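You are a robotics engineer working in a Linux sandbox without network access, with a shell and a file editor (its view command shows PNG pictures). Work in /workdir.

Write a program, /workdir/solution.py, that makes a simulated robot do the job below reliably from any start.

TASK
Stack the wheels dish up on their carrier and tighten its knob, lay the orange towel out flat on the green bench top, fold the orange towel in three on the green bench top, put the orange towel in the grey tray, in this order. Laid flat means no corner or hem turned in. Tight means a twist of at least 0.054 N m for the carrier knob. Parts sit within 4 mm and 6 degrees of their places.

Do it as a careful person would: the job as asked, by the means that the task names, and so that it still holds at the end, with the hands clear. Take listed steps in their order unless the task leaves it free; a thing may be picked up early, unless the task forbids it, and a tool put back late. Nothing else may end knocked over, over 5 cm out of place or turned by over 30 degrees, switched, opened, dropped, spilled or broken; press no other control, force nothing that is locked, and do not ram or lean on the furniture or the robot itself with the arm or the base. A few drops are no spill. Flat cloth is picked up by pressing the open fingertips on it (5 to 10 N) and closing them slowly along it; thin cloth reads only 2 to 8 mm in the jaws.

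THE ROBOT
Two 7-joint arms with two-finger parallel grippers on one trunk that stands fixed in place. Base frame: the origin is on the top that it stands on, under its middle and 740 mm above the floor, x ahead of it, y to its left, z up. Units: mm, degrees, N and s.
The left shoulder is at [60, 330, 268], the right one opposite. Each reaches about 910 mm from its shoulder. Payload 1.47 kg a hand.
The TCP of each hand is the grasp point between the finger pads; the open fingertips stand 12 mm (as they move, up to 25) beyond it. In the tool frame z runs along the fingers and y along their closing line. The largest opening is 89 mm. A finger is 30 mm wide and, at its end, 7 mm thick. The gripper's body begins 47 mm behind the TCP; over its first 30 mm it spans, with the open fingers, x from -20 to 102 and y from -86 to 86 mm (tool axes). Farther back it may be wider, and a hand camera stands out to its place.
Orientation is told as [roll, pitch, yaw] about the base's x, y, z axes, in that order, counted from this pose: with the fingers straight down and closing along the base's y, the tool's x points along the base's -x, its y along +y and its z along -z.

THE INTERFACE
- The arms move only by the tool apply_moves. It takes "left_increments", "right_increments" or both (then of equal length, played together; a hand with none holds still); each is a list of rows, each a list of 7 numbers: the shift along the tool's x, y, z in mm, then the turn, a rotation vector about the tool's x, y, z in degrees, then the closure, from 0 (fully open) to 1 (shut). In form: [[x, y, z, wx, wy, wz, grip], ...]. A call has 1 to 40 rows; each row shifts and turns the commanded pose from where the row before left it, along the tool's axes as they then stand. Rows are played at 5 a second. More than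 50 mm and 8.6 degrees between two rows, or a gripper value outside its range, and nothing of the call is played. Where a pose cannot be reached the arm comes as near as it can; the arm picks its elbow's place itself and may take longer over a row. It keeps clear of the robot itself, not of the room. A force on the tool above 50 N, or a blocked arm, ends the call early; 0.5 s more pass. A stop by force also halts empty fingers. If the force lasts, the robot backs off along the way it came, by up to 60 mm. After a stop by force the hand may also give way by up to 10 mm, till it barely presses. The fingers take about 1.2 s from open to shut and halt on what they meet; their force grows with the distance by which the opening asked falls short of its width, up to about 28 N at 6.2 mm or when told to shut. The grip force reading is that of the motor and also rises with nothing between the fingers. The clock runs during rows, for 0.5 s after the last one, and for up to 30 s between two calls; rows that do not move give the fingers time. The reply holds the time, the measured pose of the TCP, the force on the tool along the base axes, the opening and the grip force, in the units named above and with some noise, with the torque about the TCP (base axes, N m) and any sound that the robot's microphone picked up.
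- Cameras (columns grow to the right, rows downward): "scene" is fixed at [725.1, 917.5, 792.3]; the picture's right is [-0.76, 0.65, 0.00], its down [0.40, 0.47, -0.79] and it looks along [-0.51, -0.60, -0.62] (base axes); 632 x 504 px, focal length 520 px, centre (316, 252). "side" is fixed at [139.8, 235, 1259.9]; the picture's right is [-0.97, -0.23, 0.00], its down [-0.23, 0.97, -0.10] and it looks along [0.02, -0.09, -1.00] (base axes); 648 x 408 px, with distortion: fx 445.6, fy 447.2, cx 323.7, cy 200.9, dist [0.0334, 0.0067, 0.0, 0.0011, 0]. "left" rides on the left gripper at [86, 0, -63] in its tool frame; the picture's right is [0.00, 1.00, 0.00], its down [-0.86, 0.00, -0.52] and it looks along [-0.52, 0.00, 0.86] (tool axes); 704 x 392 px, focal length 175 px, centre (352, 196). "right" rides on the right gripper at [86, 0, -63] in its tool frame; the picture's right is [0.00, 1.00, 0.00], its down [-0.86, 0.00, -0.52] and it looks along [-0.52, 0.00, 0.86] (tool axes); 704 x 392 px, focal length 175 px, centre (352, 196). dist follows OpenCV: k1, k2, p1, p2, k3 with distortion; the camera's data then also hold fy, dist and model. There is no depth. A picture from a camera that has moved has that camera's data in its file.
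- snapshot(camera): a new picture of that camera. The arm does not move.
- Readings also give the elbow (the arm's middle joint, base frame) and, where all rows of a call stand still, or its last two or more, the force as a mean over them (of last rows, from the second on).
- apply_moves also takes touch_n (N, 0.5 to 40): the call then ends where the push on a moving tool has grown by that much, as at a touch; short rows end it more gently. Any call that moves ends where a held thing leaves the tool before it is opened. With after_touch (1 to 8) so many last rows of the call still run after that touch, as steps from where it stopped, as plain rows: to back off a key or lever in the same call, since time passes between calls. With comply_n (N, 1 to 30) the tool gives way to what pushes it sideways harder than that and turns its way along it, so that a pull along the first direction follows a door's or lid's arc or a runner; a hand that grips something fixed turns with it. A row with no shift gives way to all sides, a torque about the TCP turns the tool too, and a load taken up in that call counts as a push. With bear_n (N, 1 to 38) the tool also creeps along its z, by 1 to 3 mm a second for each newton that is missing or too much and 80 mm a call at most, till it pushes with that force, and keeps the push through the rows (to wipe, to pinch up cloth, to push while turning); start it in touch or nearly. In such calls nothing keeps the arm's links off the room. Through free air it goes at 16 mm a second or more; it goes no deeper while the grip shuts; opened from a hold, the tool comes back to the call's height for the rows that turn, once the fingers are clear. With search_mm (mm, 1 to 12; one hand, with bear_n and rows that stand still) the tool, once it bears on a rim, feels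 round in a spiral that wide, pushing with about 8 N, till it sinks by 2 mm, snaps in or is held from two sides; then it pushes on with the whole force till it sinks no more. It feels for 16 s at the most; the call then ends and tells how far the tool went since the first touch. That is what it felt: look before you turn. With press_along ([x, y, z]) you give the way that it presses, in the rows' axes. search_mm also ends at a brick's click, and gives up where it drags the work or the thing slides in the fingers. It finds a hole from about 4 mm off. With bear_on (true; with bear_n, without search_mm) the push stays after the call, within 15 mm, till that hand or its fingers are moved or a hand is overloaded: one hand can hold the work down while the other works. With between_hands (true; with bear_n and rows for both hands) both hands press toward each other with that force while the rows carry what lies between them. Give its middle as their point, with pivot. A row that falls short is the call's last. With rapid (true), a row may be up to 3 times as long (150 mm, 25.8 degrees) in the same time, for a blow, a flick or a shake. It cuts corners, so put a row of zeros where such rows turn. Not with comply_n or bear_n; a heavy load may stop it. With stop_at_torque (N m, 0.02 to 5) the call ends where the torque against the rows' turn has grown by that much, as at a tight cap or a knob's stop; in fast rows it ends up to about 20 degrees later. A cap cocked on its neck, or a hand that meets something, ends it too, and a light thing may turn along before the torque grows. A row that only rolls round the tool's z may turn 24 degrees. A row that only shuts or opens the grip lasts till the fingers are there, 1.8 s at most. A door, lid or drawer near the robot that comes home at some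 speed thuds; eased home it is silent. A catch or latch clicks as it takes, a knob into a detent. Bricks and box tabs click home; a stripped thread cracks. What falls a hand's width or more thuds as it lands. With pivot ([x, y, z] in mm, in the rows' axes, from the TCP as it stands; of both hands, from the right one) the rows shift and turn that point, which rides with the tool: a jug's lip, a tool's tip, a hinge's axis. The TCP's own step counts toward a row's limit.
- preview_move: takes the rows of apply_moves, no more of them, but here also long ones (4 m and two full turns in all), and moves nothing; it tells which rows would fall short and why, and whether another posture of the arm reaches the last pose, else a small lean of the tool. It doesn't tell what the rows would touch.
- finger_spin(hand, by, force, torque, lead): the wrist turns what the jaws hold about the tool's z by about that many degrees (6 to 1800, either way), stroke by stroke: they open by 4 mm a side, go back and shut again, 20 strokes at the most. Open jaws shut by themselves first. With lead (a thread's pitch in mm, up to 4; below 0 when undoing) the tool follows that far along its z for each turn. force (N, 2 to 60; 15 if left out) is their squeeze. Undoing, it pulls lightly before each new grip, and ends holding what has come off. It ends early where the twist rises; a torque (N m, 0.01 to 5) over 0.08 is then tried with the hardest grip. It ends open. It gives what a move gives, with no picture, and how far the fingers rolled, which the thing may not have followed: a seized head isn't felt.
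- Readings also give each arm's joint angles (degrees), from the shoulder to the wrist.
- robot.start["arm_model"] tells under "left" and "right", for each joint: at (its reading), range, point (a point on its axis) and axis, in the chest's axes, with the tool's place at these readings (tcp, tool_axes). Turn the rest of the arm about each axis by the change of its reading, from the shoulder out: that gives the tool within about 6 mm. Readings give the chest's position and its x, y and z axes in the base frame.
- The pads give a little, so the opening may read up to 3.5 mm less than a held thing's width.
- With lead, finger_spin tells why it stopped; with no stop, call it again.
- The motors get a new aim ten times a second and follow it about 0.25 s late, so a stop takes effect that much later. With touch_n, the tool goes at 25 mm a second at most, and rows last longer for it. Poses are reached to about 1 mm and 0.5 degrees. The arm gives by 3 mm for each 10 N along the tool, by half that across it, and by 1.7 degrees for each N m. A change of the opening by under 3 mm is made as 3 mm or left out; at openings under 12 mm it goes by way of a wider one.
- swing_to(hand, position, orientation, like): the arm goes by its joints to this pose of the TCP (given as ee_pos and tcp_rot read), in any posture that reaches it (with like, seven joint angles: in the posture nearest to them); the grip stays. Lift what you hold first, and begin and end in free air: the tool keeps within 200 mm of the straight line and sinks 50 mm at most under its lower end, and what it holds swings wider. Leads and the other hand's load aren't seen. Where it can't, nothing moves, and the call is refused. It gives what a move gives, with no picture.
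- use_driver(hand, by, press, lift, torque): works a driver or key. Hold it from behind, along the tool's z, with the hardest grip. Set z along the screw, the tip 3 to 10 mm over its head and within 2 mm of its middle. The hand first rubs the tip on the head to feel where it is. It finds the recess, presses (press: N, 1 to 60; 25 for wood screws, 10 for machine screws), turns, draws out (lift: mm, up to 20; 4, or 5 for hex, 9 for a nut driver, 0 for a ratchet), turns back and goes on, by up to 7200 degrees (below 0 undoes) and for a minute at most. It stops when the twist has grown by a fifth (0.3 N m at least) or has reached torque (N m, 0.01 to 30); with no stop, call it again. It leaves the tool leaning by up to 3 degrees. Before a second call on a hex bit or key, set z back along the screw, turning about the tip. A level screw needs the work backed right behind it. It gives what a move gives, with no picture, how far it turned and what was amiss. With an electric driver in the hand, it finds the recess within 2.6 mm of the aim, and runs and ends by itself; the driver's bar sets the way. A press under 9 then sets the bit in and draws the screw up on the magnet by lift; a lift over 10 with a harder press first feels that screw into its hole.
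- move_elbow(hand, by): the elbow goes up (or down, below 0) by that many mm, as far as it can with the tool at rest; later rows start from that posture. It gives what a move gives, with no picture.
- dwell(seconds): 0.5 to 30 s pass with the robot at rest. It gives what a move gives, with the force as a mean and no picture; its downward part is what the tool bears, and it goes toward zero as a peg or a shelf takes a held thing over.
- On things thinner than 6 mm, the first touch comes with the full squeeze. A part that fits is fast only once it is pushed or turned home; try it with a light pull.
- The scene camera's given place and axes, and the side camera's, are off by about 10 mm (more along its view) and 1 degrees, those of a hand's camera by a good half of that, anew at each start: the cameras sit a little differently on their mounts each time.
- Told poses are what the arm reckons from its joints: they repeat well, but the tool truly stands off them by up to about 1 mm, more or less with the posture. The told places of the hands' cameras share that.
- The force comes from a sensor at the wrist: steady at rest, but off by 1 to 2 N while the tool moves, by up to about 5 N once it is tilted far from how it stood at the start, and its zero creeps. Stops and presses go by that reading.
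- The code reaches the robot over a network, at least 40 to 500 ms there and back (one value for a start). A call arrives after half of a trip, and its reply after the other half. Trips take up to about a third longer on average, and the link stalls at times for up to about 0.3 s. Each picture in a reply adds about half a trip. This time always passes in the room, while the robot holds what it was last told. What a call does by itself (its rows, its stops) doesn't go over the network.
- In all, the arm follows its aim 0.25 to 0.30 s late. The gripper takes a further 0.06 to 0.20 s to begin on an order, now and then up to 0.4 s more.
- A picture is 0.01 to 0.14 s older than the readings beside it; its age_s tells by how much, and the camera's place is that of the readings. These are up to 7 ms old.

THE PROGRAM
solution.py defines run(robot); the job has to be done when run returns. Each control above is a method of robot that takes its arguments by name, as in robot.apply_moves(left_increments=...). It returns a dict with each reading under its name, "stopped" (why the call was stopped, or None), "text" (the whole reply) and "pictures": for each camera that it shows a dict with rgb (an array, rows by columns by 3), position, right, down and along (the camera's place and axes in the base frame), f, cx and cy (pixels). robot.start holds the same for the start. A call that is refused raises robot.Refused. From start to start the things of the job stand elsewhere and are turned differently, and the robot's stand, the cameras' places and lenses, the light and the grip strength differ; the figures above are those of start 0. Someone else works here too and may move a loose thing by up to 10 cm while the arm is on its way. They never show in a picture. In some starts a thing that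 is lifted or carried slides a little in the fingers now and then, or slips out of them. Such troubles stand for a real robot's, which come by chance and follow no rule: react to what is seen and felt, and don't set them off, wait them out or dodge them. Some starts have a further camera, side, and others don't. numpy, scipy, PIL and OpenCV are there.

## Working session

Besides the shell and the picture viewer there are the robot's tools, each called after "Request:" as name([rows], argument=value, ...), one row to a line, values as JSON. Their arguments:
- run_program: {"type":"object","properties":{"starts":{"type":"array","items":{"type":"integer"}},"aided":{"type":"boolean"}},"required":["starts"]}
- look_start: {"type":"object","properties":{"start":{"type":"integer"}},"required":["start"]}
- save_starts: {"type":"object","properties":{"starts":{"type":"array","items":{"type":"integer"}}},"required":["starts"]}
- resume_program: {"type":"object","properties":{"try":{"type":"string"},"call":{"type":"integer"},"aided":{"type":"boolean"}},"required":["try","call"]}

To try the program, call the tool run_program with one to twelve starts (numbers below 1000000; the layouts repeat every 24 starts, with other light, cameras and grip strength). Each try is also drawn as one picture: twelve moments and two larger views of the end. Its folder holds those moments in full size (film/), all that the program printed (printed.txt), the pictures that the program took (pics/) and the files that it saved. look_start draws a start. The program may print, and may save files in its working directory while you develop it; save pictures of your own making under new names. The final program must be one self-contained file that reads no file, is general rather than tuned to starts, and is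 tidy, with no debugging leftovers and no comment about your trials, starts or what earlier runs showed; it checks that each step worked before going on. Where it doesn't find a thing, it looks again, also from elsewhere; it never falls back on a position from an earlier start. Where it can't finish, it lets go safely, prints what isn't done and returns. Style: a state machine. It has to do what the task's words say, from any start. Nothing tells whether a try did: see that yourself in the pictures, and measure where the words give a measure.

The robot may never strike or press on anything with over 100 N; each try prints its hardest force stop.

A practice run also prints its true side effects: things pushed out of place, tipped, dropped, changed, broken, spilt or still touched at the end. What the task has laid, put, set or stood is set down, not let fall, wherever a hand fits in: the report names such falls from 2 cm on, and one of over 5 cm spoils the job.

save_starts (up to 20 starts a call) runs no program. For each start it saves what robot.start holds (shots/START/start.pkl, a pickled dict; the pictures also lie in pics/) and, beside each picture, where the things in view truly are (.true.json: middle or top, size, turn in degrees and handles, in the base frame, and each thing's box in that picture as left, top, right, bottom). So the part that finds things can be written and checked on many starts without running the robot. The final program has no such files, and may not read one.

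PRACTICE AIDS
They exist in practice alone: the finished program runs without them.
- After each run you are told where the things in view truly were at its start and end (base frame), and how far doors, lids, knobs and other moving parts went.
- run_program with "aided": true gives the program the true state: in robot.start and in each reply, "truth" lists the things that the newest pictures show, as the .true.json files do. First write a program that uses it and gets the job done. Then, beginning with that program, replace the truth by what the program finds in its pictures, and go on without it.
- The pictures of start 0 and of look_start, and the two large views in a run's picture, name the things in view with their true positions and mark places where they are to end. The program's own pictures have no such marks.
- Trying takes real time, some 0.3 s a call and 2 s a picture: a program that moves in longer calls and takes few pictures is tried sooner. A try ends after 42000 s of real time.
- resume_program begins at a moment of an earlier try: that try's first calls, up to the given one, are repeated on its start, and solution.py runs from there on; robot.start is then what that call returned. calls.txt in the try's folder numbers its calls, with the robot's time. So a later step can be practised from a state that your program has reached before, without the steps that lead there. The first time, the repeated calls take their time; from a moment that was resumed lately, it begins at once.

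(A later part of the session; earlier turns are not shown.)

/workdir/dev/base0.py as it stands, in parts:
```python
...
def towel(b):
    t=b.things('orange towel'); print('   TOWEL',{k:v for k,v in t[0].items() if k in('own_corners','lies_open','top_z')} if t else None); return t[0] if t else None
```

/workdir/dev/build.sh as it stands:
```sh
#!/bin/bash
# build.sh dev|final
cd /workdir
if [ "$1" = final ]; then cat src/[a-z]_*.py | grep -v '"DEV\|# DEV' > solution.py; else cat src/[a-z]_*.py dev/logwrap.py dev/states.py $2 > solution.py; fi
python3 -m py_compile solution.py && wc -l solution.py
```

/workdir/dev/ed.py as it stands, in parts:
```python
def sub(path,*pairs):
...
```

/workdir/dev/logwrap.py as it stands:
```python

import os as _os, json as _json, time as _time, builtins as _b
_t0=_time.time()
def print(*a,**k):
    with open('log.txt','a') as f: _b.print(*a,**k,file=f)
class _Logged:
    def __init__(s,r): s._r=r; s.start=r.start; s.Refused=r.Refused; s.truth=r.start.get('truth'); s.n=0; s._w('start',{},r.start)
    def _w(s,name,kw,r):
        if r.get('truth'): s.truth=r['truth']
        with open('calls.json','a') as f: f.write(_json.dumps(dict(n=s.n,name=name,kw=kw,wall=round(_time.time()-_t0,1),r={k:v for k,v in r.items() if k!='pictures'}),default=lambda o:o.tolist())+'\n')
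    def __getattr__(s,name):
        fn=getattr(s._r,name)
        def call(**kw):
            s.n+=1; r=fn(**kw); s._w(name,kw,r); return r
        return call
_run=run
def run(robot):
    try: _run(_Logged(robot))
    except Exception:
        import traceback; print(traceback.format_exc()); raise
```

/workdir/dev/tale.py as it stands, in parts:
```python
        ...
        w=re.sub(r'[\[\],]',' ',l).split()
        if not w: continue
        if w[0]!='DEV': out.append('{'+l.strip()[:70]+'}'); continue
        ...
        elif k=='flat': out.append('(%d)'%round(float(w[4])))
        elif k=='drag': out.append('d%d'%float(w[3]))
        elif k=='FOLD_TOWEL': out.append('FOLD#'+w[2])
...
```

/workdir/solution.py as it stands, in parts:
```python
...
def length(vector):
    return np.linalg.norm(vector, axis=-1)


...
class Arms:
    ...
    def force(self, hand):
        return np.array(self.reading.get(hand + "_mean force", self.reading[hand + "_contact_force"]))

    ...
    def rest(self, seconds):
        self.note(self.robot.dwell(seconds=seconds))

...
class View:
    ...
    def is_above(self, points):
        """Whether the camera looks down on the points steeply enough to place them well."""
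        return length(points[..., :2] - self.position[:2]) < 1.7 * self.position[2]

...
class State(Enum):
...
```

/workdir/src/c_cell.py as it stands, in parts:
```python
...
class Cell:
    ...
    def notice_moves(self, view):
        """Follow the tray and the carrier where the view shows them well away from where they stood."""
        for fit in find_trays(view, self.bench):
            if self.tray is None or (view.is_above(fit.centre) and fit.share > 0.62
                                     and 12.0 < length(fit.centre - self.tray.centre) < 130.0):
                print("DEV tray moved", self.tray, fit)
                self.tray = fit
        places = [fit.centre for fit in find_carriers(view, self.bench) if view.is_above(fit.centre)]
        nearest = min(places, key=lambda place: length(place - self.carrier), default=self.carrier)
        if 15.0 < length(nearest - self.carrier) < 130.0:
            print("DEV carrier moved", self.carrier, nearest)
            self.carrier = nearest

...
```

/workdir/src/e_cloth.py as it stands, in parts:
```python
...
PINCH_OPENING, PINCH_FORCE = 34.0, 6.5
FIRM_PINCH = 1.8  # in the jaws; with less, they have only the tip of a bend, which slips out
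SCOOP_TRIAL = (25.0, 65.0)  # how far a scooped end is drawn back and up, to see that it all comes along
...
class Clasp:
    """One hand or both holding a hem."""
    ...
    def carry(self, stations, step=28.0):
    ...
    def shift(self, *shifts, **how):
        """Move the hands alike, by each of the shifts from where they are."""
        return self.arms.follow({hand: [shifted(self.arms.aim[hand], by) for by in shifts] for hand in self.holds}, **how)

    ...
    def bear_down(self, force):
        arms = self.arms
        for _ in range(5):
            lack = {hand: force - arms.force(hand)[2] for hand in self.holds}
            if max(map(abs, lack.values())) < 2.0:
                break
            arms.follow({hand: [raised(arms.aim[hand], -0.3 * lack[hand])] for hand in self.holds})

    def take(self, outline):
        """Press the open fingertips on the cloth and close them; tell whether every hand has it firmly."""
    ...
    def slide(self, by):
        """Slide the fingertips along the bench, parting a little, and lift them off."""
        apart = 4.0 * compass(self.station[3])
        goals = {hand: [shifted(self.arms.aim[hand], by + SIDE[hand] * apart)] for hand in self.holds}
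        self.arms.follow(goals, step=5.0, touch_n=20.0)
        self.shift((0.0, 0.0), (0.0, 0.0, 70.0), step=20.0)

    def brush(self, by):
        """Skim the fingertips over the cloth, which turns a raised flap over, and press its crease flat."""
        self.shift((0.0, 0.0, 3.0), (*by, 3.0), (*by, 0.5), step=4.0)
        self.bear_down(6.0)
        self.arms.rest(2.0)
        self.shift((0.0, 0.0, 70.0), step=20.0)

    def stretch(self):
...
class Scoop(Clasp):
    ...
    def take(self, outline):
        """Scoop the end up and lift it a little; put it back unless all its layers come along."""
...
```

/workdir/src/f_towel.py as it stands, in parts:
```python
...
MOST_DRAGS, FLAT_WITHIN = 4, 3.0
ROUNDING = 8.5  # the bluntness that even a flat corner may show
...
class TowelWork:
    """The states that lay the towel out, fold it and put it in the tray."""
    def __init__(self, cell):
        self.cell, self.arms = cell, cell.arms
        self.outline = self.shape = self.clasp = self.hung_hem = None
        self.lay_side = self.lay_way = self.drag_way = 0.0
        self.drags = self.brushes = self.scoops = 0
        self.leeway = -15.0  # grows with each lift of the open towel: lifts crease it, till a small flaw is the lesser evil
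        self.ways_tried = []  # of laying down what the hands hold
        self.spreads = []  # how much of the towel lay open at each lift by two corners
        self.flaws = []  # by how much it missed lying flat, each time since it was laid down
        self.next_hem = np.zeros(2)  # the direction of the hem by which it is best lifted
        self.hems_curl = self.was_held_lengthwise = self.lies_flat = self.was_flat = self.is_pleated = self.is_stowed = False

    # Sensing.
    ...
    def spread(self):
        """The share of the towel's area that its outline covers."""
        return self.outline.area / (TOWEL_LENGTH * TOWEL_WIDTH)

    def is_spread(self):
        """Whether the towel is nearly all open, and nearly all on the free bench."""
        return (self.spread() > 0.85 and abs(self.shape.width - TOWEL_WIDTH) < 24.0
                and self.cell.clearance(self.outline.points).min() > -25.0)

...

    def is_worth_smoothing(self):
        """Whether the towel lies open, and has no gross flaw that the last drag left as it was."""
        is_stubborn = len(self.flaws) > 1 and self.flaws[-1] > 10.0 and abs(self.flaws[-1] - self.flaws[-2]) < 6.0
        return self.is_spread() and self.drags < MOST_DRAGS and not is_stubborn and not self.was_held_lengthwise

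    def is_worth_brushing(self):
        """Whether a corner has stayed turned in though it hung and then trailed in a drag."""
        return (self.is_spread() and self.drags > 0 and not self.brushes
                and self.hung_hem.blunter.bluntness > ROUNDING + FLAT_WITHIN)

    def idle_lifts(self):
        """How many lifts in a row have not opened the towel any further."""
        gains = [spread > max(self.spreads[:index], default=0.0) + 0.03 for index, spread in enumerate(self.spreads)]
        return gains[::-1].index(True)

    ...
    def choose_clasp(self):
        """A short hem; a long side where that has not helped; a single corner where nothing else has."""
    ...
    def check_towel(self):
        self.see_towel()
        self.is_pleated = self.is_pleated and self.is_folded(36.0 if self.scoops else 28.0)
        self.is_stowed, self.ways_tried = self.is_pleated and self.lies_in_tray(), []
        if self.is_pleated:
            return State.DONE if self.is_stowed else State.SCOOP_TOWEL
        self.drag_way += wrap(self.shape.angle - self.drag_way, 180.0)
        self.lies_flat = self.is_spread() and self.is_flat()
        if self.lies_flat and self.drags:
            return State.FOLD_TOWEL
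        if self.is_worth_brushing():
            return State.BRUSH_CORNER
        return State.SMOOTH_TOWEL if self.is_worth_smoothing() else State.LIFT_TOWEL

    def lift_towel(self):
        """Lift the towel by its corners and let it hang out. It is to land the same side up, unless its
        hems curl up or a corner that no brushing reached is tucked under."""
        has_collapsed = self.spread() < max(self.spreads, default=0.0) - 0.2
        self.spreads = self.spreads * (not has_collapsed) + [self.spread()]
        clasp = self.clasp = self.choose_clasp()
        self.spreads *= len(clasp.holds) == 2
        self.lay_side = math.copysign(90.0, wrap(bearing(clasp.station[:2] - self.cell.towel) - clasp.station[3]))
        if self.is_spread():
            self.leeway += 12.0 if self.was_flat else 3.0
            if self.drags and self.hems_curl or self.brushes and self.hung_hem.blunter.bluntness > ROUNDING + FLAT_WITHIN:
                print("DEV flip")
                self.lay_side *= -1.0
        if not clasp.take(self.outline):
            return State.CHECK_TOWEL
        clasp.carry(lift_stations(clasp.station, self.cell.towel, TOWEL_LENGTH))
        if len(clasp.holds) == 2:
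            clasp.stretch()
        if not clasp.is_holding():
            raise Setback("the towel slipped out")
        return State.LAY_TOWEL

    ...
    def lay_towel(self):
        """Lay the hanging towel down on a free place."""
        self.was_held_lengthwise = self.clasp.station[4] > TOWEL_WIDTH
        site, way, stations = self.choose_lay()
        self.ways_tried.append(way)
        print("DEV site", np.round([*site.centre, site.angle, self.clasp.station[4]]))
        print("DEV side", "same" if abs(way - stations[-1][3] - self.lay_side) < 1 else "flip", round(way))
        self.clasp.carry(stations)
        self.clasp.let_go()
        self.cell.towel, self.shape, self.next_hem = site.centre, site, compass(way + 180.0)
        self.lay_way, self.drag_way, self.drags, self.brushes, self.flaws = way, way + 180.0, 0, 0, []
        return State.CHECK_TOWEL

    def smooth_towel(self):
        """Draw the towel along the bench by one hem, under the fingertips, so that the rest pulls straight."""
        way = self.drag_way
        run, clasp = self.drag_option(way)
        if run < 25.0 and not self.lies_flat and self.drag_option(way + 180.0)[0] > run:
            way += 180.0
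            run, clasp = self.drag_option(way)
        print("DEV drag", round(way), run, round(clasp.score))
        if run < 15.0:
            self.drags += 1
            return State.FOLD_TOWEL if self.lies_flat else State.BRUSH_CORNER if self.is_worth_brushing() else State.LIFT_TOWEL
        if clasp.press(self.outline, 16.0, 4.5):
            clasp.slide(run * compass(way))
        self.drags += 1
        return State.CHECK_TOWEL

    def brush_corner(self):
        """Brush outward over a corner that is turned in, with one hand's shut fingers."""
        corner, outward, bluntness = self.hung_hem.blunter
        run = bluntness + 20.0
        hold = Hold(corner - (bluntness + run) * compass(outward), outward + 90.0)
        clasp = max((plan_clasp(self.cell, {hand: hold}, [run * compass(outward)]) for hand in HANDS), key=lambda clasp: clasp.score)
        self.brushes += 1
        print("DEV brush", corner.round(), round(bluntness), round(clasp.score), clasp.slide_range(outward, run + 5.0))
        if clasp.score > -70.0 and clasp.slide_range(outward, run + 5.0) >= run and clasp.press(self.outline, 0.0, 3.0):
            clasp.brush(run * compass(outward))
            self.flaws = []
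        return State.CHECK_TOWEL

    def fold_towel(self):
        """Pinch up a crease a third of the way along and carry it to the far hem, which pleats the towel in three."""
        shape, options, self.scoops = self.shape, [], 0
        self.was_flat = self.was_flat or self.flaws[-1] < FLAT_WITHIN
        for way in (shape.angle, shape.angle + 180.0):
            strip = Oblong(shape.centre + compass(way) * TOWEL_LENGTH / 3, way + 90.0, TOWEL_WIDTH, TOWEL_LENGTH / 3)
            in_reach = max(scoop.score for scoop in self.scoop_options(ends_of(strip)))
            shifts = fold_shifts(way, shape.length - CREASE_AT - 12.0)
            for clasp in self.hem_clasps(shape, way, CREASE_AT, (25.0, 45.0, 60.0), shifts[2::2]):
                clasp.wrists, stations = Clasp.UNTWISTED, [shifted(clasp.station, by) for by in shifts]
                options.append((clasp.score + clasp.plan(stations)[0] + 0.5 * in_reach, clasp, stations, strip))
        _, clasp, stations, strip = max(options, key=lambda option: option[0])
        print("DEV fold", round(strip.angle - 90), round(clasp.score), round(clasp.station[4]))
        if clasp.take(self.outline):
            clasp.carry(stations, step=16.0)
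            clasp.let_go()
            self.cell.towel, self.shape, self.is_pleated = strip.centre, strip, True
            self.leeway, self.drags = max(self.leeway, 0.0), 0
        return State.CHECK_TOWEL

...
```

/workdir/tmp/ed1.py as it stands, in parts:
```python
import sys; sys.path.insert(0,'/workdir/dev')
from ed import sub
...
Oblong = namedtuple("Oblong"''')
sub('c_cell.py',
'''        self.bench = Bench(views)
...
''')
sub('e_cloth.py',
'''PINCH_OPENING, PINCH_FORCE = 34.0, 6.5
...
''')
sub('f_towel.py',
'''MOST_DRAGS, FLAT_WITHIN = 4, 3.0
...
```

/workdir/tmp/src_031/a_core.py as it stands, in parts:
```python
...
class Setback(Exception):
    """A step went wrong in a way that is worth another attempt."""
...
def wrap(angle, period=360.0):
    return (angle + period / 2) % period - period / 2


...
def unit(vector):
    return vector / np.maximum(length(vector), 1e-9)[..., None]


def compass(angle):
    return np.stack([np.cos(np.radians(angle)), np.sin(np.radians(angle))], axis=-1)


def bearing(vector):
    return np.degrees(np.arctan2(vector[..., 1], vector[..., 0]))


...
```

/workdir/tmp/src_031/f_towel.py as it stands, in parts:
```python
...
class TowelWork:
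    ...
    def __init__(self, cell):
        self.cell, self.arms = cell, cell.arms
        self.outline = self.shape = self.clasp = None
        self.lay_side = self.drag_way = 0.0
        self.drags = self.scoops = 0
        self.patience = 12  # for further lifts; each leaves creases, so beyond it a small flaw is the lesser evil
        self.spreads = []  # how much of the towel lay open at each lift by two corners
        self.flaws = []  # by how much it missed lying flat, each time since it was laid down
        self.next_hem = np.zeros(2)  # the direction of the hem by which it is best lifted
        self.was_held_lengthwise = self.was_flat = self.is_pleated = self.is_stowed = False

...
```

```bash
cd /workdir; cat > tmp/ed2.py <<'E'
import sys; sys.path.insert(0,'/workdir/dev')
from ed import sub
sub('c_cell.py',
'''            if self.tray is None or (view.is_above(fit.centre) and fit.share > 0.62
                                     and 12.0 < length(fit.centre - self.tray.centre) < 130.0):
''','''            if self.tray is None or view.is_above(fit.centre) and 42.0 - 30.0 * fit.share < length(fit.centre - self.tray.centre) < 130.0:
''')
sub('e_cloth.py',
'''        self.shift((0.0, 0.0, 3.0), (*by, 3.0), (*by, 0.5), step=4.0)
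        self.bear_down(6.0)
        self.arms.rest(2.0)
        self.shift((0.0, 0.0, 70.0), step=20.0)
''','''        clear = 1.5 + GIVE * max(self.arms.force(hand)[2] for hand in self.holds)
        self.shift((0.0, 0.0, clear), (*by, clear), (*by, 0.0), step=4.0)
        self.bear_down(6.0)
        self.arms.rest(2.0)
        self.shift((0.0, 0.0, 35.0), (0.0, 0.0, 70.0), opening=[0.0, PINCH_OPENING], step=20.0)
''',
'-0.3 * lack[hand]','-GIVE * lack[hand]',
'''FIRM_PINCH = 1.8''','''GIVE = 0.3  # of the arm, in mm for each N
FIRM_PINCH = 1.8''')
sub('f_towel.py',
'''            self.leeway, self.drags = max(self.leeway, 0.0), 0
''','''            self.leeway = max(self.leeway, 0.0)
''',
'''            self.flaws = []
        return State.CHECK_TOWEL
''','''        return State.CHECK_TOWEL
''',
'''        return self.is_spread() and self.drags < MOST_DRAGS and not is_stubborn and not self.was_held_lengthwise
''','''        return self.is_spread() and self.drags < MOST_DRAGS and not (is_stubborn or self.was_held_lengthwise or self.is_tucked_under())
''',
'''    def is_worth_brushing(self):
        """Whether a corner has stayed turned in though it hung and then trailed in a drag."""
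        return (self.is_spread() and self.drags > 0 and not self.brushes
                and self.hung_hem.blunter.bluntness > ROUNDING + FLAT_WITHIN)
''','''    def has_creased_corner(self):
        """Whether a corner has stayed turned in though it hung, and though the towel was dragged since."""
        return self.is_spread() and self.drags > 0 and self.hung_hem.blunter.bluntness > ROUNDING + FLAT_WITHIN

    def is_tucked_under(self):
        return self.was_brushed and self.has_creased_corner()
''',
'''        if self.is_worth_brushing():
            return''','''        if self.has_creased_corner() and not self.was_brushed:
            return''',
'''            return State.FOLD_TOWEL if self.lies_flat else State.BRUSH_CORNER if self.is_worth_brushing() else State.LIFT_TOWEL
''','''            return State.FOLD_TOWEL if self.lies_flat else State.BRUSH_CORNER if self.has_creased_corner() else State.LIFT_TOWEL
''',
'''            if self.drags and self.hems_curl or self.brushes and self.hung_hem.blunter.bluntness > ROUNDING + FLAT_WITHIN:
''','''            if self.drags and self.hems_curl or self.is_tucked_under():
''',
'self.drags = self.brushes = self.scoops = 0','self.drags = self.scoops = 0',
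'''        self.hems_curl = self.was_held_lengthwise = self.lies_flat = self.was_flat = self.is_pleated = self.is_stowed = False
''','''        self.hems_curl = self.was_brushed = self.was_held_lengthwise = False
        self.lies_flat = self.was_flat = self.is_pleated = self.is_stowed = False
''',
'self.drags, self.brushes, self.flaws = way, way + 180.0, 0, 0, []','self.drags, self.was_brushed, self.flaws = way, way + 180.0, 0, False, []',
'        self.brushes += 1\n','        self.was_brushed = True\n')
sub('../dev/tale.py',"        elif k=='drag':","        elif k=='flip': out.append('TURN')\n        elif k=='brush': out.append('BRUSH%s'%w[4])\n        elif k=='REGAIN_TOWEL': out.append('REGAIN')\n        elif k=='drag':")
E
python3 tmp/ed2.py; dev/build.sh dev; cat dev/dryall.sh; cat dev/states.py | head -60; python3 -m pyflakes solution.py 2>&1 | head
```

```text
2469 solution.py
#!/bin/bash
cd /workdir
(timeout 550 python3 dev/dry.py q 0 1 2 3 4 5 6 7 8 9 > tmp/d1.txt 2>&1 &  timeout 550 python3 dev/dry.py q 10 11 12 13 14 15 16 17 18 19 > tmp/d2.txt 2>&1; wait); cat tmp/d1.txt tmp/d2.txt | sed 's/_TOWEL//g' | cut -c1-260

import pickle as _pk, enum as _enum
def _dump(o,seen):
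    if isinstance(o,_enum.Enum): return ('E',type(o).__name__,o.name)
    if isinstance(o,tuple) and type(o).__name__=='Part': return ('G',o.name.upper())
    if isinstance(o,tuple): return ('T',type(o).__name__,[_dump(v,seen) for v in o])
    if isinstance(o,list): return ('L',[_dump(v,seen) for v in o])
    if isinstance(o,dict): return ('D',type(o).__name__,[(_dump(k,seen),_dump(v,seen)) for k,v in o.items()])
    if type(o).__name__ in ('Cell','Arms') and seen: return ('R',type(o).__name__)
    if type(o).__name__ in ('HandEye','Bench','Outline','Clasp','Scoop'): return ('O',type(o).__name__,_fields(o))
    if isinstance(o,np.ndarray): return ('A',o.tolist())
    if isinstance(o,np.generic): return ('V',o.item())
    return ('V',o)
def _fields(o): return {k:_dump(v,True) for k,v in vars(o).items() if k not in('robot','reading','linkage')}
def _save_state(job,state,n,path='states.pkl'):
    with open(path,'ab') as f: _pk.dump(dict(n=n,state=state.name,cell=_fields(job.cell),arms=_fields(job.cell.arms),carrier=_fields(job.carrier),towel=_fields(job.towel)),f)
def _load(d,job):
    k=d[0]; G=globals()
    if k=='E': return G[d[1]][d[2]]
    if k=='G': return G[d[1]]
    if k=='T': v=[_load(x,job) for x in d[2]]; return tuple(v) if d[1]=='tuple' else G[d[1]](*v)
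    if k=='L': return [_load(x,job) for x in d[1]]
    if k=='D': v={_load(a,job):_load(b,job) for a,b in d[2]}; return Counter(v) if d[1]=='Counter' else v
    if k=='R': return job.cell if d[1]=='Cell' else job.cell.arms
    if k=='O': o=G[d[1]].__new__(G[d[1]]); _fill(o,d[2],job); return o
    if k=='A': return np.array(d[1])
    return d[1]
def _fill(o,fields,job):
    for k,v in fields.items(): setattr(o,k,_load(v,job))
def _restore(job,s):
    for o,k in((job.cell,'cell'),(job.cell.arms,'arms'),(job.carrier,'carrier'),(job.towel,'towel')): _fill(o,s[k],job)
    return State[s['state']]
_step=Job.step
def _saving_step(self,state):
    _save_state(self,state,self.robot.n); return _step(self,state)
Job.step=_saving_step
python3.13: No module named pyflakes
```

```bash
cd /workdir; cat > tmp/ed3.py <<'E'
import sys; sys.path.insert(0,'/workdir/dev')
from ed import sub
sub('f_towel.py',
('    def is_worth_smoothing(self):','    def idle_lifts(self):'),
'''    def has_creased_corner(self):
        """Whether a corner has stayed turned in though it hung from the open towel."""
        return (self.is_spread() and self.drags > 0 and self.spreads[-1:] > [0.85]
                and self.hung_hem.blunter.bluntness > ROUNDING + FLAT_WITHIN)

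    def is_worth_smoothing(self):
        """Whether the towel lies open, and has no gross flaw or crease that the last drag left as it was."""
        is_stubborn = (len(self.flaws) > 1 and abs(self.flaws[-1] - self.flaws[-2]) < 6.0
                       and (self.flaws[-1] > 10.0 or self.has_creased_corner()))
        return self.is_spread() and self.drags < MOST_DRAGS and not is_stubborn and not self.was_held_lengthwise

    def stronger_remedy(self):
        return State.BRUSH_CORNER if self.has_creased_corner() and not self.was_brushed else State.LIFT_TOWEL

''',
'''        if self.has_creased_corner() and not self.was_brushed:
            return State.BRUSH_CORNER
        return State.SMOOTH_TOWEL if self.is_worth_smoothing() else State.LIFT_TOWEL
''','''        return State.SMOOTH_TOWEL if self.is_worth_smoothing() else self.stronger_remedy()
''',
('        """Lift the towel by its corners and let it hang out.','        if not clasp.take(self.outline):\n            return State.CHECK_TOWEL\n        clasp.carry(lift'),
'''        """Lift the towel by its corners and let it hang out. It is to land the same side up, unless its
        hems curl up or brushing has not reached a corner, which is then tucked under."""
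        flip = self.is_spread() and self.drags and (self.hems_curl or self.was_brushed and self.has_creased_corner())
        print("DEV flip" * bool(flip) or "DEV")
        self.leeway += self.is_spread() * (12.0 if self.was_flat else 3.0)
        has_collapsed = self.spread() < max(self.spreads, default=0.0) - 0.2
        self.spreads = self.spreads * (not has_collapsed) + [self.spread()]
        clasp = self.clasp = self.choose_clasp()
        self.spreads *= len(clasp.holds) == 2
        side = wrap(bearing(clasp.station[:2] - self.cell.towel) - clasp.station[3])
        self.lay_side = math.copysign(90.0, -side if flip else side)
''',
'''            self.drags += 1
            return State.FOLD_TOWEL if self.lies_flat else State.BRUSH_CORNER if self.has_creased_corner() else State.LIFT_TOWEL
''','''            return State.FOLD_TOWEL if self.lies_flat else self.stronger_remedy()
''',
'''        print("DEV drag", round(way), run, round(clasp.score))
''','''        print("DEV drag", round(way), run, round(clasp.score))
        self.drags += 1
''',
'''            clasp.slide(run * compass(way))
        self.drags += 1
''','''            clasp.slide(run * compass(way))
''')
sub('../dev/tale.py',"if not w: continue","if len(w)<2: continue")
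E
python3 tmp/ed3.py; dev/build.sh dev; sed -n '/^    # States/,/def fold_towel/p' src/f_towel.py; cat dev/dry.py | head -50
```

```text
2467 solution.py
    # States.

    def check_towel(self):
        self.see_towel()
        self.is_pleated = self.is_pleated and self.is_folded(36.0 if self.scoops else 28.0)
        self.is_stowed, self.ways_tried = self.is_pleated and self.lies_in_tray(), []
        if self.is_pleated:
            return State.DONE if self.is_stowed else State.SCOOP_TOWEL
        self.drag_way += wrap(self.shape.angle - self.drag_way, 180.0)
        self.lies_flat = self.is_spread() and self.is_flat()
        if self.lies_flat and self.drags:
            return State.FOLD_TOWEL
        return State.SMOOTH_TOWEL if self.is_worth_smoothing() else self.stronger_remedy()

    def lift_towel(self):
        """Lift the towel by its corners and let it hang out. It is to land the same side up, unless its
        hems curl up or brushing has not reached a corner, which is then tucked under."""
        flip = self.is_spread() and self.drags and (self.hems_curl or self.was_brushed and self.has_creased_corner())
        print("DEV flip" * bool(flip) or "DEV")
        self.leeway += self.is_spread() * (12.0 if self.was_flat else 3.0)
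        has_collapsed = self.spread() < max(self.spreads, default=0.0) - 0.2
        self.spreads = self.spreads * (not has_collapsed) + [self.spread()]
        clasp = self.clasp = self.choose_clasp()
        self.spreads *= len(clasp.holds) == 2
        side = wrap(bearing(clasp.station[:2] - self.cell.towel) - clasp.station[3])
        self.lay_side = math.copysign(90.0, -side if flip else side)
        if not clasp.take(self.outline):
            return State.CHECK_TOWEL
        clasp.carry(lift_stations(clasp.station, self.cell.towel, TOWEL_LENGTH))
        if len(clasp.holds) == 2:
            clasp.stretch()
        if not clasp.is_holding():
            raise Setback("the towel slipped out")
        return State.LAY_TOWEL

    def regain_towel(self):
        """Go on from where the hands stand; one that has lost the towel goes to wait at the side."""
        self.clasp = self.clasp.remaining()
        if len(self.clasp.holds) == 1:
            self.cell.go(self.clasp.poses)
        return State.LAY_TOWEL

    def lay_towel(self):
        """Lay the hanging towel down on a free place."""
        self.was_held_lengthwise = self.clasp.station[4] > TOWEL_WIDTH
        site, way, stations = self.choose_lay()
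        self.ways_tried.append(way)
        print("DEV site", np.round([*site.centre, site.angle, self.clasp.station[4]]))
        print("DEV side", "same" if abs(way - stations[-1][3] - self.lay_side) < 1 else "flip", round(way))
        self.clasp.carry(stations)
        self.clasp.let_go()
        self.cell.towel, self.shape, self.next_hem = site.centre, site, compass(way + 180.0)
        self.lay_way, self.drag_way, self.drags, self.was_brushed, self.flaws = way, way + 180.0, 0, False, []
        return State.CHECK_TOWEL

    def smooth_towel(self):
        """Draw the towel along the bench by one hem, under the fingertips, so that the rest pulls straight."""
        way = self.drag_way
        run, clasp = self.drag_option(way)
        if run < 25.0 and not self.lies_flat and self.drag_option(way + 180.0)[0] > run:
            way += 180.0
            run, clasp = self.drag_option(way)
        print("DEV drag", round(way), run, round(clasp.score))
        self.drags += 1
        if run < 15.0:
            return State.FOLD_TOWEL if self.lies_flat else self.stronger_remedy()
        if clasp.press(self.outline, 16.0, 4.5):
            clasp.slide(run * compass(way))
        return State.CHECK_TOWEL

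    def brush_corner(self):
        """Brush outward over a corner that is turned in, with one hand's shut fingers."""
        corner, outward, bluntness = self.hung_hem.blunter
        run = bluntness + 20.0
        hold = Hold(corner - (bluntness + run) * compass(outward), outward + 90.0)
        clasp = max((plan_clasp(self.cell, {hand: hold}, [run * compass(outward)]) for hand in HANDS), key=lambda clasp: clasp.score)
        self.was_brushed = True
        print("DEV brush", corner.round(), round(bluntness), round(clasp.score), clasp.slide_range(outward, run + 5.0))
        if clasp.score > -70.0 and clasp.slide_range(outward, run + 5.0) >= run and clasp.press(self.outline, 0.0, 3.0):
            clasp.brush(run * compass(outward))
        return State.CHECK_TOWEL

    def fold_towel(self):
import sys; sys.path.insert(0,'/workdir/dev')
from fakebot import *
KEEP={k:v for k,v in vars(S.TowelWork).items() if callable(v)}
V=json.load(open('/workdir/tmp/towelviews.json'))
for st in map(int,sys.argv[2:]):
    if 'X' in os.environ:
        for k,v in KEEP.items(): setattr(S.TowelWork,k,v)
        os.environ['ST']=str(st); S._os=os; exec(open(os.environ['X']).read(),S.__dict__)
    c=truth_cell(st); c.wheels=[]; c.knob=None; c.stacked=4; F=Fake(c,c.robot.start); c.robot=c.arms.robot=F; T=S.TowelWork(c); log=[]
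    S.print=(lambda *a:print(*a)) if sys.argv[1]=='v' else (lambda *a:log.append(a[1]) if a[0]=='DEV carry' else log.append('D%d/%d'%a[2:]) if a[0]=='DEV drag' else log.append('F%d/%d/%d'%a[1:4]) if a[0]=='DEV fold' else log.append('S'+' '.join(map(str,a[1:]))) if a[0]=='DEV stow' else log.append(a[1]) if a[0]=='DEV side' else None)
    F.poly=S.Outline(S.View(pic(V[str(st)])),c.towel).points if str(st) in V else np.array([t for t in c.truth if 'towel' in t['name']][0]['corners'])[:,:2]
    state=S.State.CHECK_TOWEL; R=lambda o:S.oblong_corners(o,1.5)[[0,2,3,1]]; t0=time.time()
    for k in range(40):
        F.state=state.name
        try: new=getattr(T,state.name.lower())()
        except S.NoWay as e: log.append('NOWAY'); state=S.State.CHECK_TOWEL; continue
        except S.Setback as e:
            print(st,state.name,e); tb=e.__traceback__
            while tb.tb_next: tb=tb.tb_next
            L=tb.tb_frame.f_locals
            if 'late' in L:
                print('WHY',c.arms.aim,L['goals'],{h:round(v[0]) for h,v in L['late'].items()},{h:round(v[0]) for h,v in L.get('early',{}).items()})
                for h,v in {**L['late'],**L.get('early',{})}.items(): b=S.Body(h,v[1],L['wide'][h]); print(h,b.room(c.blocks()).round(),b.gap_to(L['now'][S.OTHER[h]]).round())
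            break
        if state.name=='LAY_TOWEL':
            F.poly=R(S.Oblong(T.shape.centre,T.shape.angle+90,357.,255.)) if T.was_held_lengthwise else R(T.shape._replace(length=357.,width=255.))
            F.long=getattr(F,'long',0) or (T.was_held_lengthwise and T.lifts>1)
            if 'FLAP' in os.environ and not F.long: F.poly=R(T.shape._replace(length=357.,width=205.))
            log.append('[%d@%d]'%(T.clasp.station[4],T.shape.angle))
        if state.name=='FOLD_TOWEL': F.poly=R(S.Oblong(c.towel,T.shape.angle,258,119))
        if state.name=='STOW_TOWEL': F.poly=R(S.Oblong(c.tray.centre,c.tray.angle,255,119))
        state=new
        if state.name=='DONE' or 'FLAP' in os.environ and state.name=='FOLD_TOWEL': break
    print(st,state.name,k,'calls',F.n,'elbows',getattr(F,'el',0),'t %.0f cpu %.0f'%(F.t,time.time()-t0),' '.join(map(str,log)),F.warn or '',flush=True)
```

```bash
cd /workdir; sed -i 's/T.was_held_lengthwise and T.lifts>1/T.was_held_lengthwise/' dev/dry.py; time dev/dryall.sh | cut -c1-170
```

```text
0 DONE 10 calls 73 elbows 8 t 127 cpu 17 -1.6 same -0.9 [223@10] D40/-7 F10/0/204 0.0 Sleft -80 0 [ -2. 207.] 0.0 -0.2 -0.2 {'swing SMOOTH', 'swing STOW'}
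1 DONE 10 calls 72 elbows 4 t 145 cpu 20 -1.8 same -3.2 [222@-40] D15/-10 F-40/-4/204 0.0 Sright 50 0 [-1.  8.] 0.0 0.0 -0.8 {'swing FOLD', 'swing LIFT', 'swing CHECK', '
2 DONE 10 calls 82 elbows 11 t 148 cpu 24 -3.5 same -1.5 [240@40] D35/-8 F220/-10/214 -2.1 Sright -50 0 [ -1. -19.] 0.0 -0.2 -0.5 {'swing CHECK'}
3 DONE 10 calls 69 elbows 7 t 133 cpu 29 -8.3 same -0.6 [233@80] D45/0 F80/0/204 0.0 Sright -10 0 [ -1. -21.] 0.0 -0.1 -0.4 
4 DONE 10 calls 77 elbows 6 t 157 cpu 19 -2.5 same -3.6 [232@35] D45/-3 F35/-20/213 -2.8 Sright 125 0 [ -2. 185.] 0.0 0.0 -3.2 {'swing LIFT', 'swing SCOOP', 'swing CHECK'
5 DONE 10 calls 66 elbows 3 t 132 cpu 24 -1.1 same -2.0 [226@50] D30/-3 F50/-10/212 -1.3 Sleft -40 0 [ -0. -12.] 0.0 0.0 0.0 {'swing SMOOTH', 'swing STOW'}
6 DONE 10 calls 82 elbows 11 t 159 cpu 25 -2.5 same -1.3 [221@40] D45/0 F220/-13/213 -2.7 Sright -50 0 [ -3. 194.] 0.0 0.0 -1.0 {'swing CHECK'}
7 DONE 10 calls 63 elbows 3 t 127 cpu 20 -0.8 same -3.5 [232@0] D35/0 F0/0/205 0.0 Sright 90 0 [-2. 26.] 0.0 -0.0 -0.4 {'swing LIFT'}
8 DONE 10 calls 58 elbows 1 t 118 cpu 15 -0.1 same -4.2 [231@0] D35/0 F0/0/205 0.0 Sright 90 0 [ -2. 172.] 0.0 0.0 -2.1 {'swing LIFT'}
9 DONE 10 calls 65 elbows 4 t 130 cpu 17 -1.6 same -3.8 [221@0] D35/0 F0/0/203 0.0 Sright 90 0 [ -2. 167.] 0.0 0.0 -2.1 {'swing LIFT'}
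10 DONE 10 calls 73 elbows 6 t 154 cpu 18 -1.2 same -3.3 [222@40] D45/0 F220/-10/213 -3.0 Sright -50 0 [ -2. 201.] 0.0 0.0 0.0 {'swing LIFT', 'left joint7 LAY', 'swing CH
11 DONE 10 calls 80 elbows 11 t 139 cpu 24 -2.2 same -6.0 [221@-25] D45/0 F-25/-13/214 -1.0 Sright 245 0 [ -2. -22.] 0.0 -0.2 -0.4 {'swing CHECK'}
12 DONE 14 calls 73 elbows 4 t 145 cpu 19 NOWAY NOWAY -0.5 same -0.2 [0@-65] D45/-3 F115/-1/205 -0.1 Sright 205 0 [ -0. 195.] 0.0 0.0 0.0 {'swing LIFT', 'swing SMOOTH', '
13 DONE 10 calls 80 elbows 6 t 151 cpu 22 -2.9 same -1.9 [246@-40] D35/0 F-40/-10/213 -0.9 Sright 50 0 [ -2. -11.] 0.0 -0.3 -0.6 {'swing LIFT', 'swing SCOOP', 'swing CHEC
14 DONE 9 calls 60 elbows 5 t 120 cpu 17 -2.4 same -2.4 [226@-45] D0/-4 F-45/-4/205 0.0 Sright 45 0 [ -2. -27.] 0.0 -0.1 -0.2 {'swing LIFT', 'swing CHECK', 'swing FOLD'}
15 DONE 10 calls 77 elbows 8 t 143 cpu 19 -1.9 same -0.5 [241@0] D40/-6 F0/0/204 0.0 Sright 90 0 [-2. 16.] 0.0 -0.1 -0.4 {'swing LIFT', 'swing SMOOTH', 'swing FOLD'}
16 DONE 9 calls 56 elbows 3 t 113 cpu 17 -0.2 same -5.3 [223@0] D10/0 F180/-6/213 -2.3 Sleft -90 0 [ -5. 184.] 0.0 -1.2 -2.4 {'swing LIFT', 'swing SCOOP', 'swing CHECK_TR
17 DONE 10 calls 75 elbows 6 t 133 cpu 21 0.0 same -4.5 [226@5] D45/-3 F185/-1/204 -1.2 Sleft 95 0 [ -3. 186.] 0.0 -0.6 -0.5 {'swing LIFT', 'swing STOW', 'swing SCOOP', '
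18 DONE 10 calls 78 elbows 10 t 122 cpu 17 0.0 same -4.1 [231@5] D45/-16 F5/-13/213 -0.5 Sleft 95 0 [ -2. 184.] 0.0 0.0 0.0 {'swing STOW', 'swing SMOOTH', 'swing SCOOP'}
19 DONE 10 calls 82 elbows 9 t 154 cpu 17 -1.2 same -11.1 [222@-35] D45/0 F-35/-19/212 -1.8 Sright 55 0 [-1.  5.] 0.0 -0.0 -0.5 {'swing CHECK'}
real	3m32.933s
user	4m41.422s
sys	0m26.073s
```

```bash
cd /workdir; cat > tmp/xb1.py <<'E'
_lay=TowelWork.lay_towel
def lay_towel(self):
    r=_lay(self); self.spreads=[0.95]; return r
TowelWork.lay_towel=lay_towel
_ct=TowelWork.check_towel
def check_towel(self):
    F=self.cell.robot
    if self.lay_way and not self.is_pleated and len(F.poly)==4 and getattr(self,'n',0)<2 and not self.drags:
        self.n=getattr(self,'n',0)+1
        k=int(np.argmin(F.poly@compass(self.lay_way+40))); P=list(F.poly); a,b,c=P[k-1],P[k],P[(k+1)%4]
        F.poly=np.array(P[:k]+[b+22*unit(a-b),b+22*unit(c-b)]+P[k+1:])
    return _ct(self)
TowelWork.check_towel=check_towel
_carry=Clasp.carry
def carry(self,st,step=28.):
    Clasp.k=getattr(Clasp,'k',0)+1
    if Clasp.k==2: _carry(self,st[:3],step); raise Setback('test')
    return _carry(self,st,step)
Clasp.carry=carry
E
cat > tmp/dry2.py <<'E'
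s=open('/workdir/dev/dry.py').read().replace("        except S.Setback as e:\n","        except S.Setback as e:\n            if str(e)=='test': state=S.State.REGAIN_TOWEL; continue\n").replace("        F.state=state.name\n","        F.state=state.name; print('>>',state.name)\n")
exec(s)
E
X=tmp/xb1.py python3 tmp/dry2.py v 1 2>&1 | grep -v "pinch\|outline\|hem \|corners\|make way" | cut -c1-120 | tr '\n' ';' | cut -c1-2500
```

```text
>> CHECK_TOWEL;>> LIFT_TOWEL;DEV;DEV unwind right -99;DEV widths [2.0, 2.0];DEV carry -1.8 [ 294. -286.  366.   52.  150.];>> LAY_TOWEL;DEV site [305.  95. -40. 222.];DEV side same -40;DEV carry -2.2 [229. -86. 474.  51. 222.];>> REGAIN_TOWEL;>> LAY_TOWEL;DEV site [240. 170.  35. 222.];DEV side same 35;DEV carry -2.0 [380. 268.   4. 125. 222.];>> CHECK_TOWEL;DEV unwind left -59;DEV flat [349. 352.] 7.1;>> SMOOTH_TOWEL;DEV drag 395 45.0 0;>> CHECK_TOWEL;DEV unwind left -67;DEV flat [353. 337.] 6.7;>> BRUSH_CORNER;DEV brush [168. -36.] 15 0 40.0;>> CHECK_TOWEL;DEV unwind right -56;DEV unwind left -64;DEV flat [353. 351.] 8.4;>> LIFT_TOWEL;DEV flip;DEV widths [2.0, 2.0];DEV carry -1.0 [240. 170. 366. 125. 213.];>> LAY_TOWEL;DEV site [305.  95. -40. 239.];DEV side same 140;DEV carry -2.9 [155. 221.   4.  50. 239.];>> CHECK_TOWEL;DEV flat [347. 353.] 7.5;>> SMOOTH_TOWEL;DEV drag 500 15.0 -10;DEV unwind left -55;>> CHECK_TOWEL;DEV flat [353. 333.] 9.3;>> BRUSH_CORNER;DEV brush [522.  78.] 15 0 40.0;DEV unwind left 68;>> CHECK_TOWEL;DEV flat [352. 333.] 8.6;>> LIFT_TOWEL;DEV flip;DEV unwind left 68;DEV widths [2.0, 2.0];DEV carry -0.9 [304.  95. 366.  50. 215.];>> LAY_TOWEL;DEV site [305.  95. -40. 229.];DEV side same -40;DEV carry -0.8 [421.  -2.   4.  50. 229.];>> CHECK_TOWEL;DEV flat [353. 353.] -6.9;>> SMOOTH_TOWEL;DEV drag 140 15.0 -10;DEV unwind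 left 68;>> CHECK_TOWEL;DEV flat [353. 353.] -6.9;>> FOLD_TOWEL;DEV fold -40 -4 203;DEV unwind left 68;DEV widths [2.0, 2.0];DEV carry 0.0 [433. -12.   8.  50. 203.];>> CHECK_TOWEL;DEV shape [254. 117.] 0.991;>> SCOOP_TOWEL;DEV stow right 50 0 [-1.  8.];DEV scoop 8.0;DEV scoop 8.0;DEV left 0.0 194;DEV carry 0.0 [396.  19. 250.  50.   0.];>> STOW_TOWEL;DEV carry 0.0 [  -6. -522.  272.   -0.    0.];DEV carry -0.8 [ 296. -524.    9.   -0.    0.];>> CHECK_TRAY;DEV shape [251. 119.] 0.99;1 DONE 26 calls 207 elbows 17 t 351 cpu 46 [222@35] [238@-40] [228@-40] {'swing BRUSH_CORNER', 'swing FOLD_TOWEL', 'swin;
```

```bash
cd /workdir; dev/build.sh dev
```

```text
2467 solution.py
```

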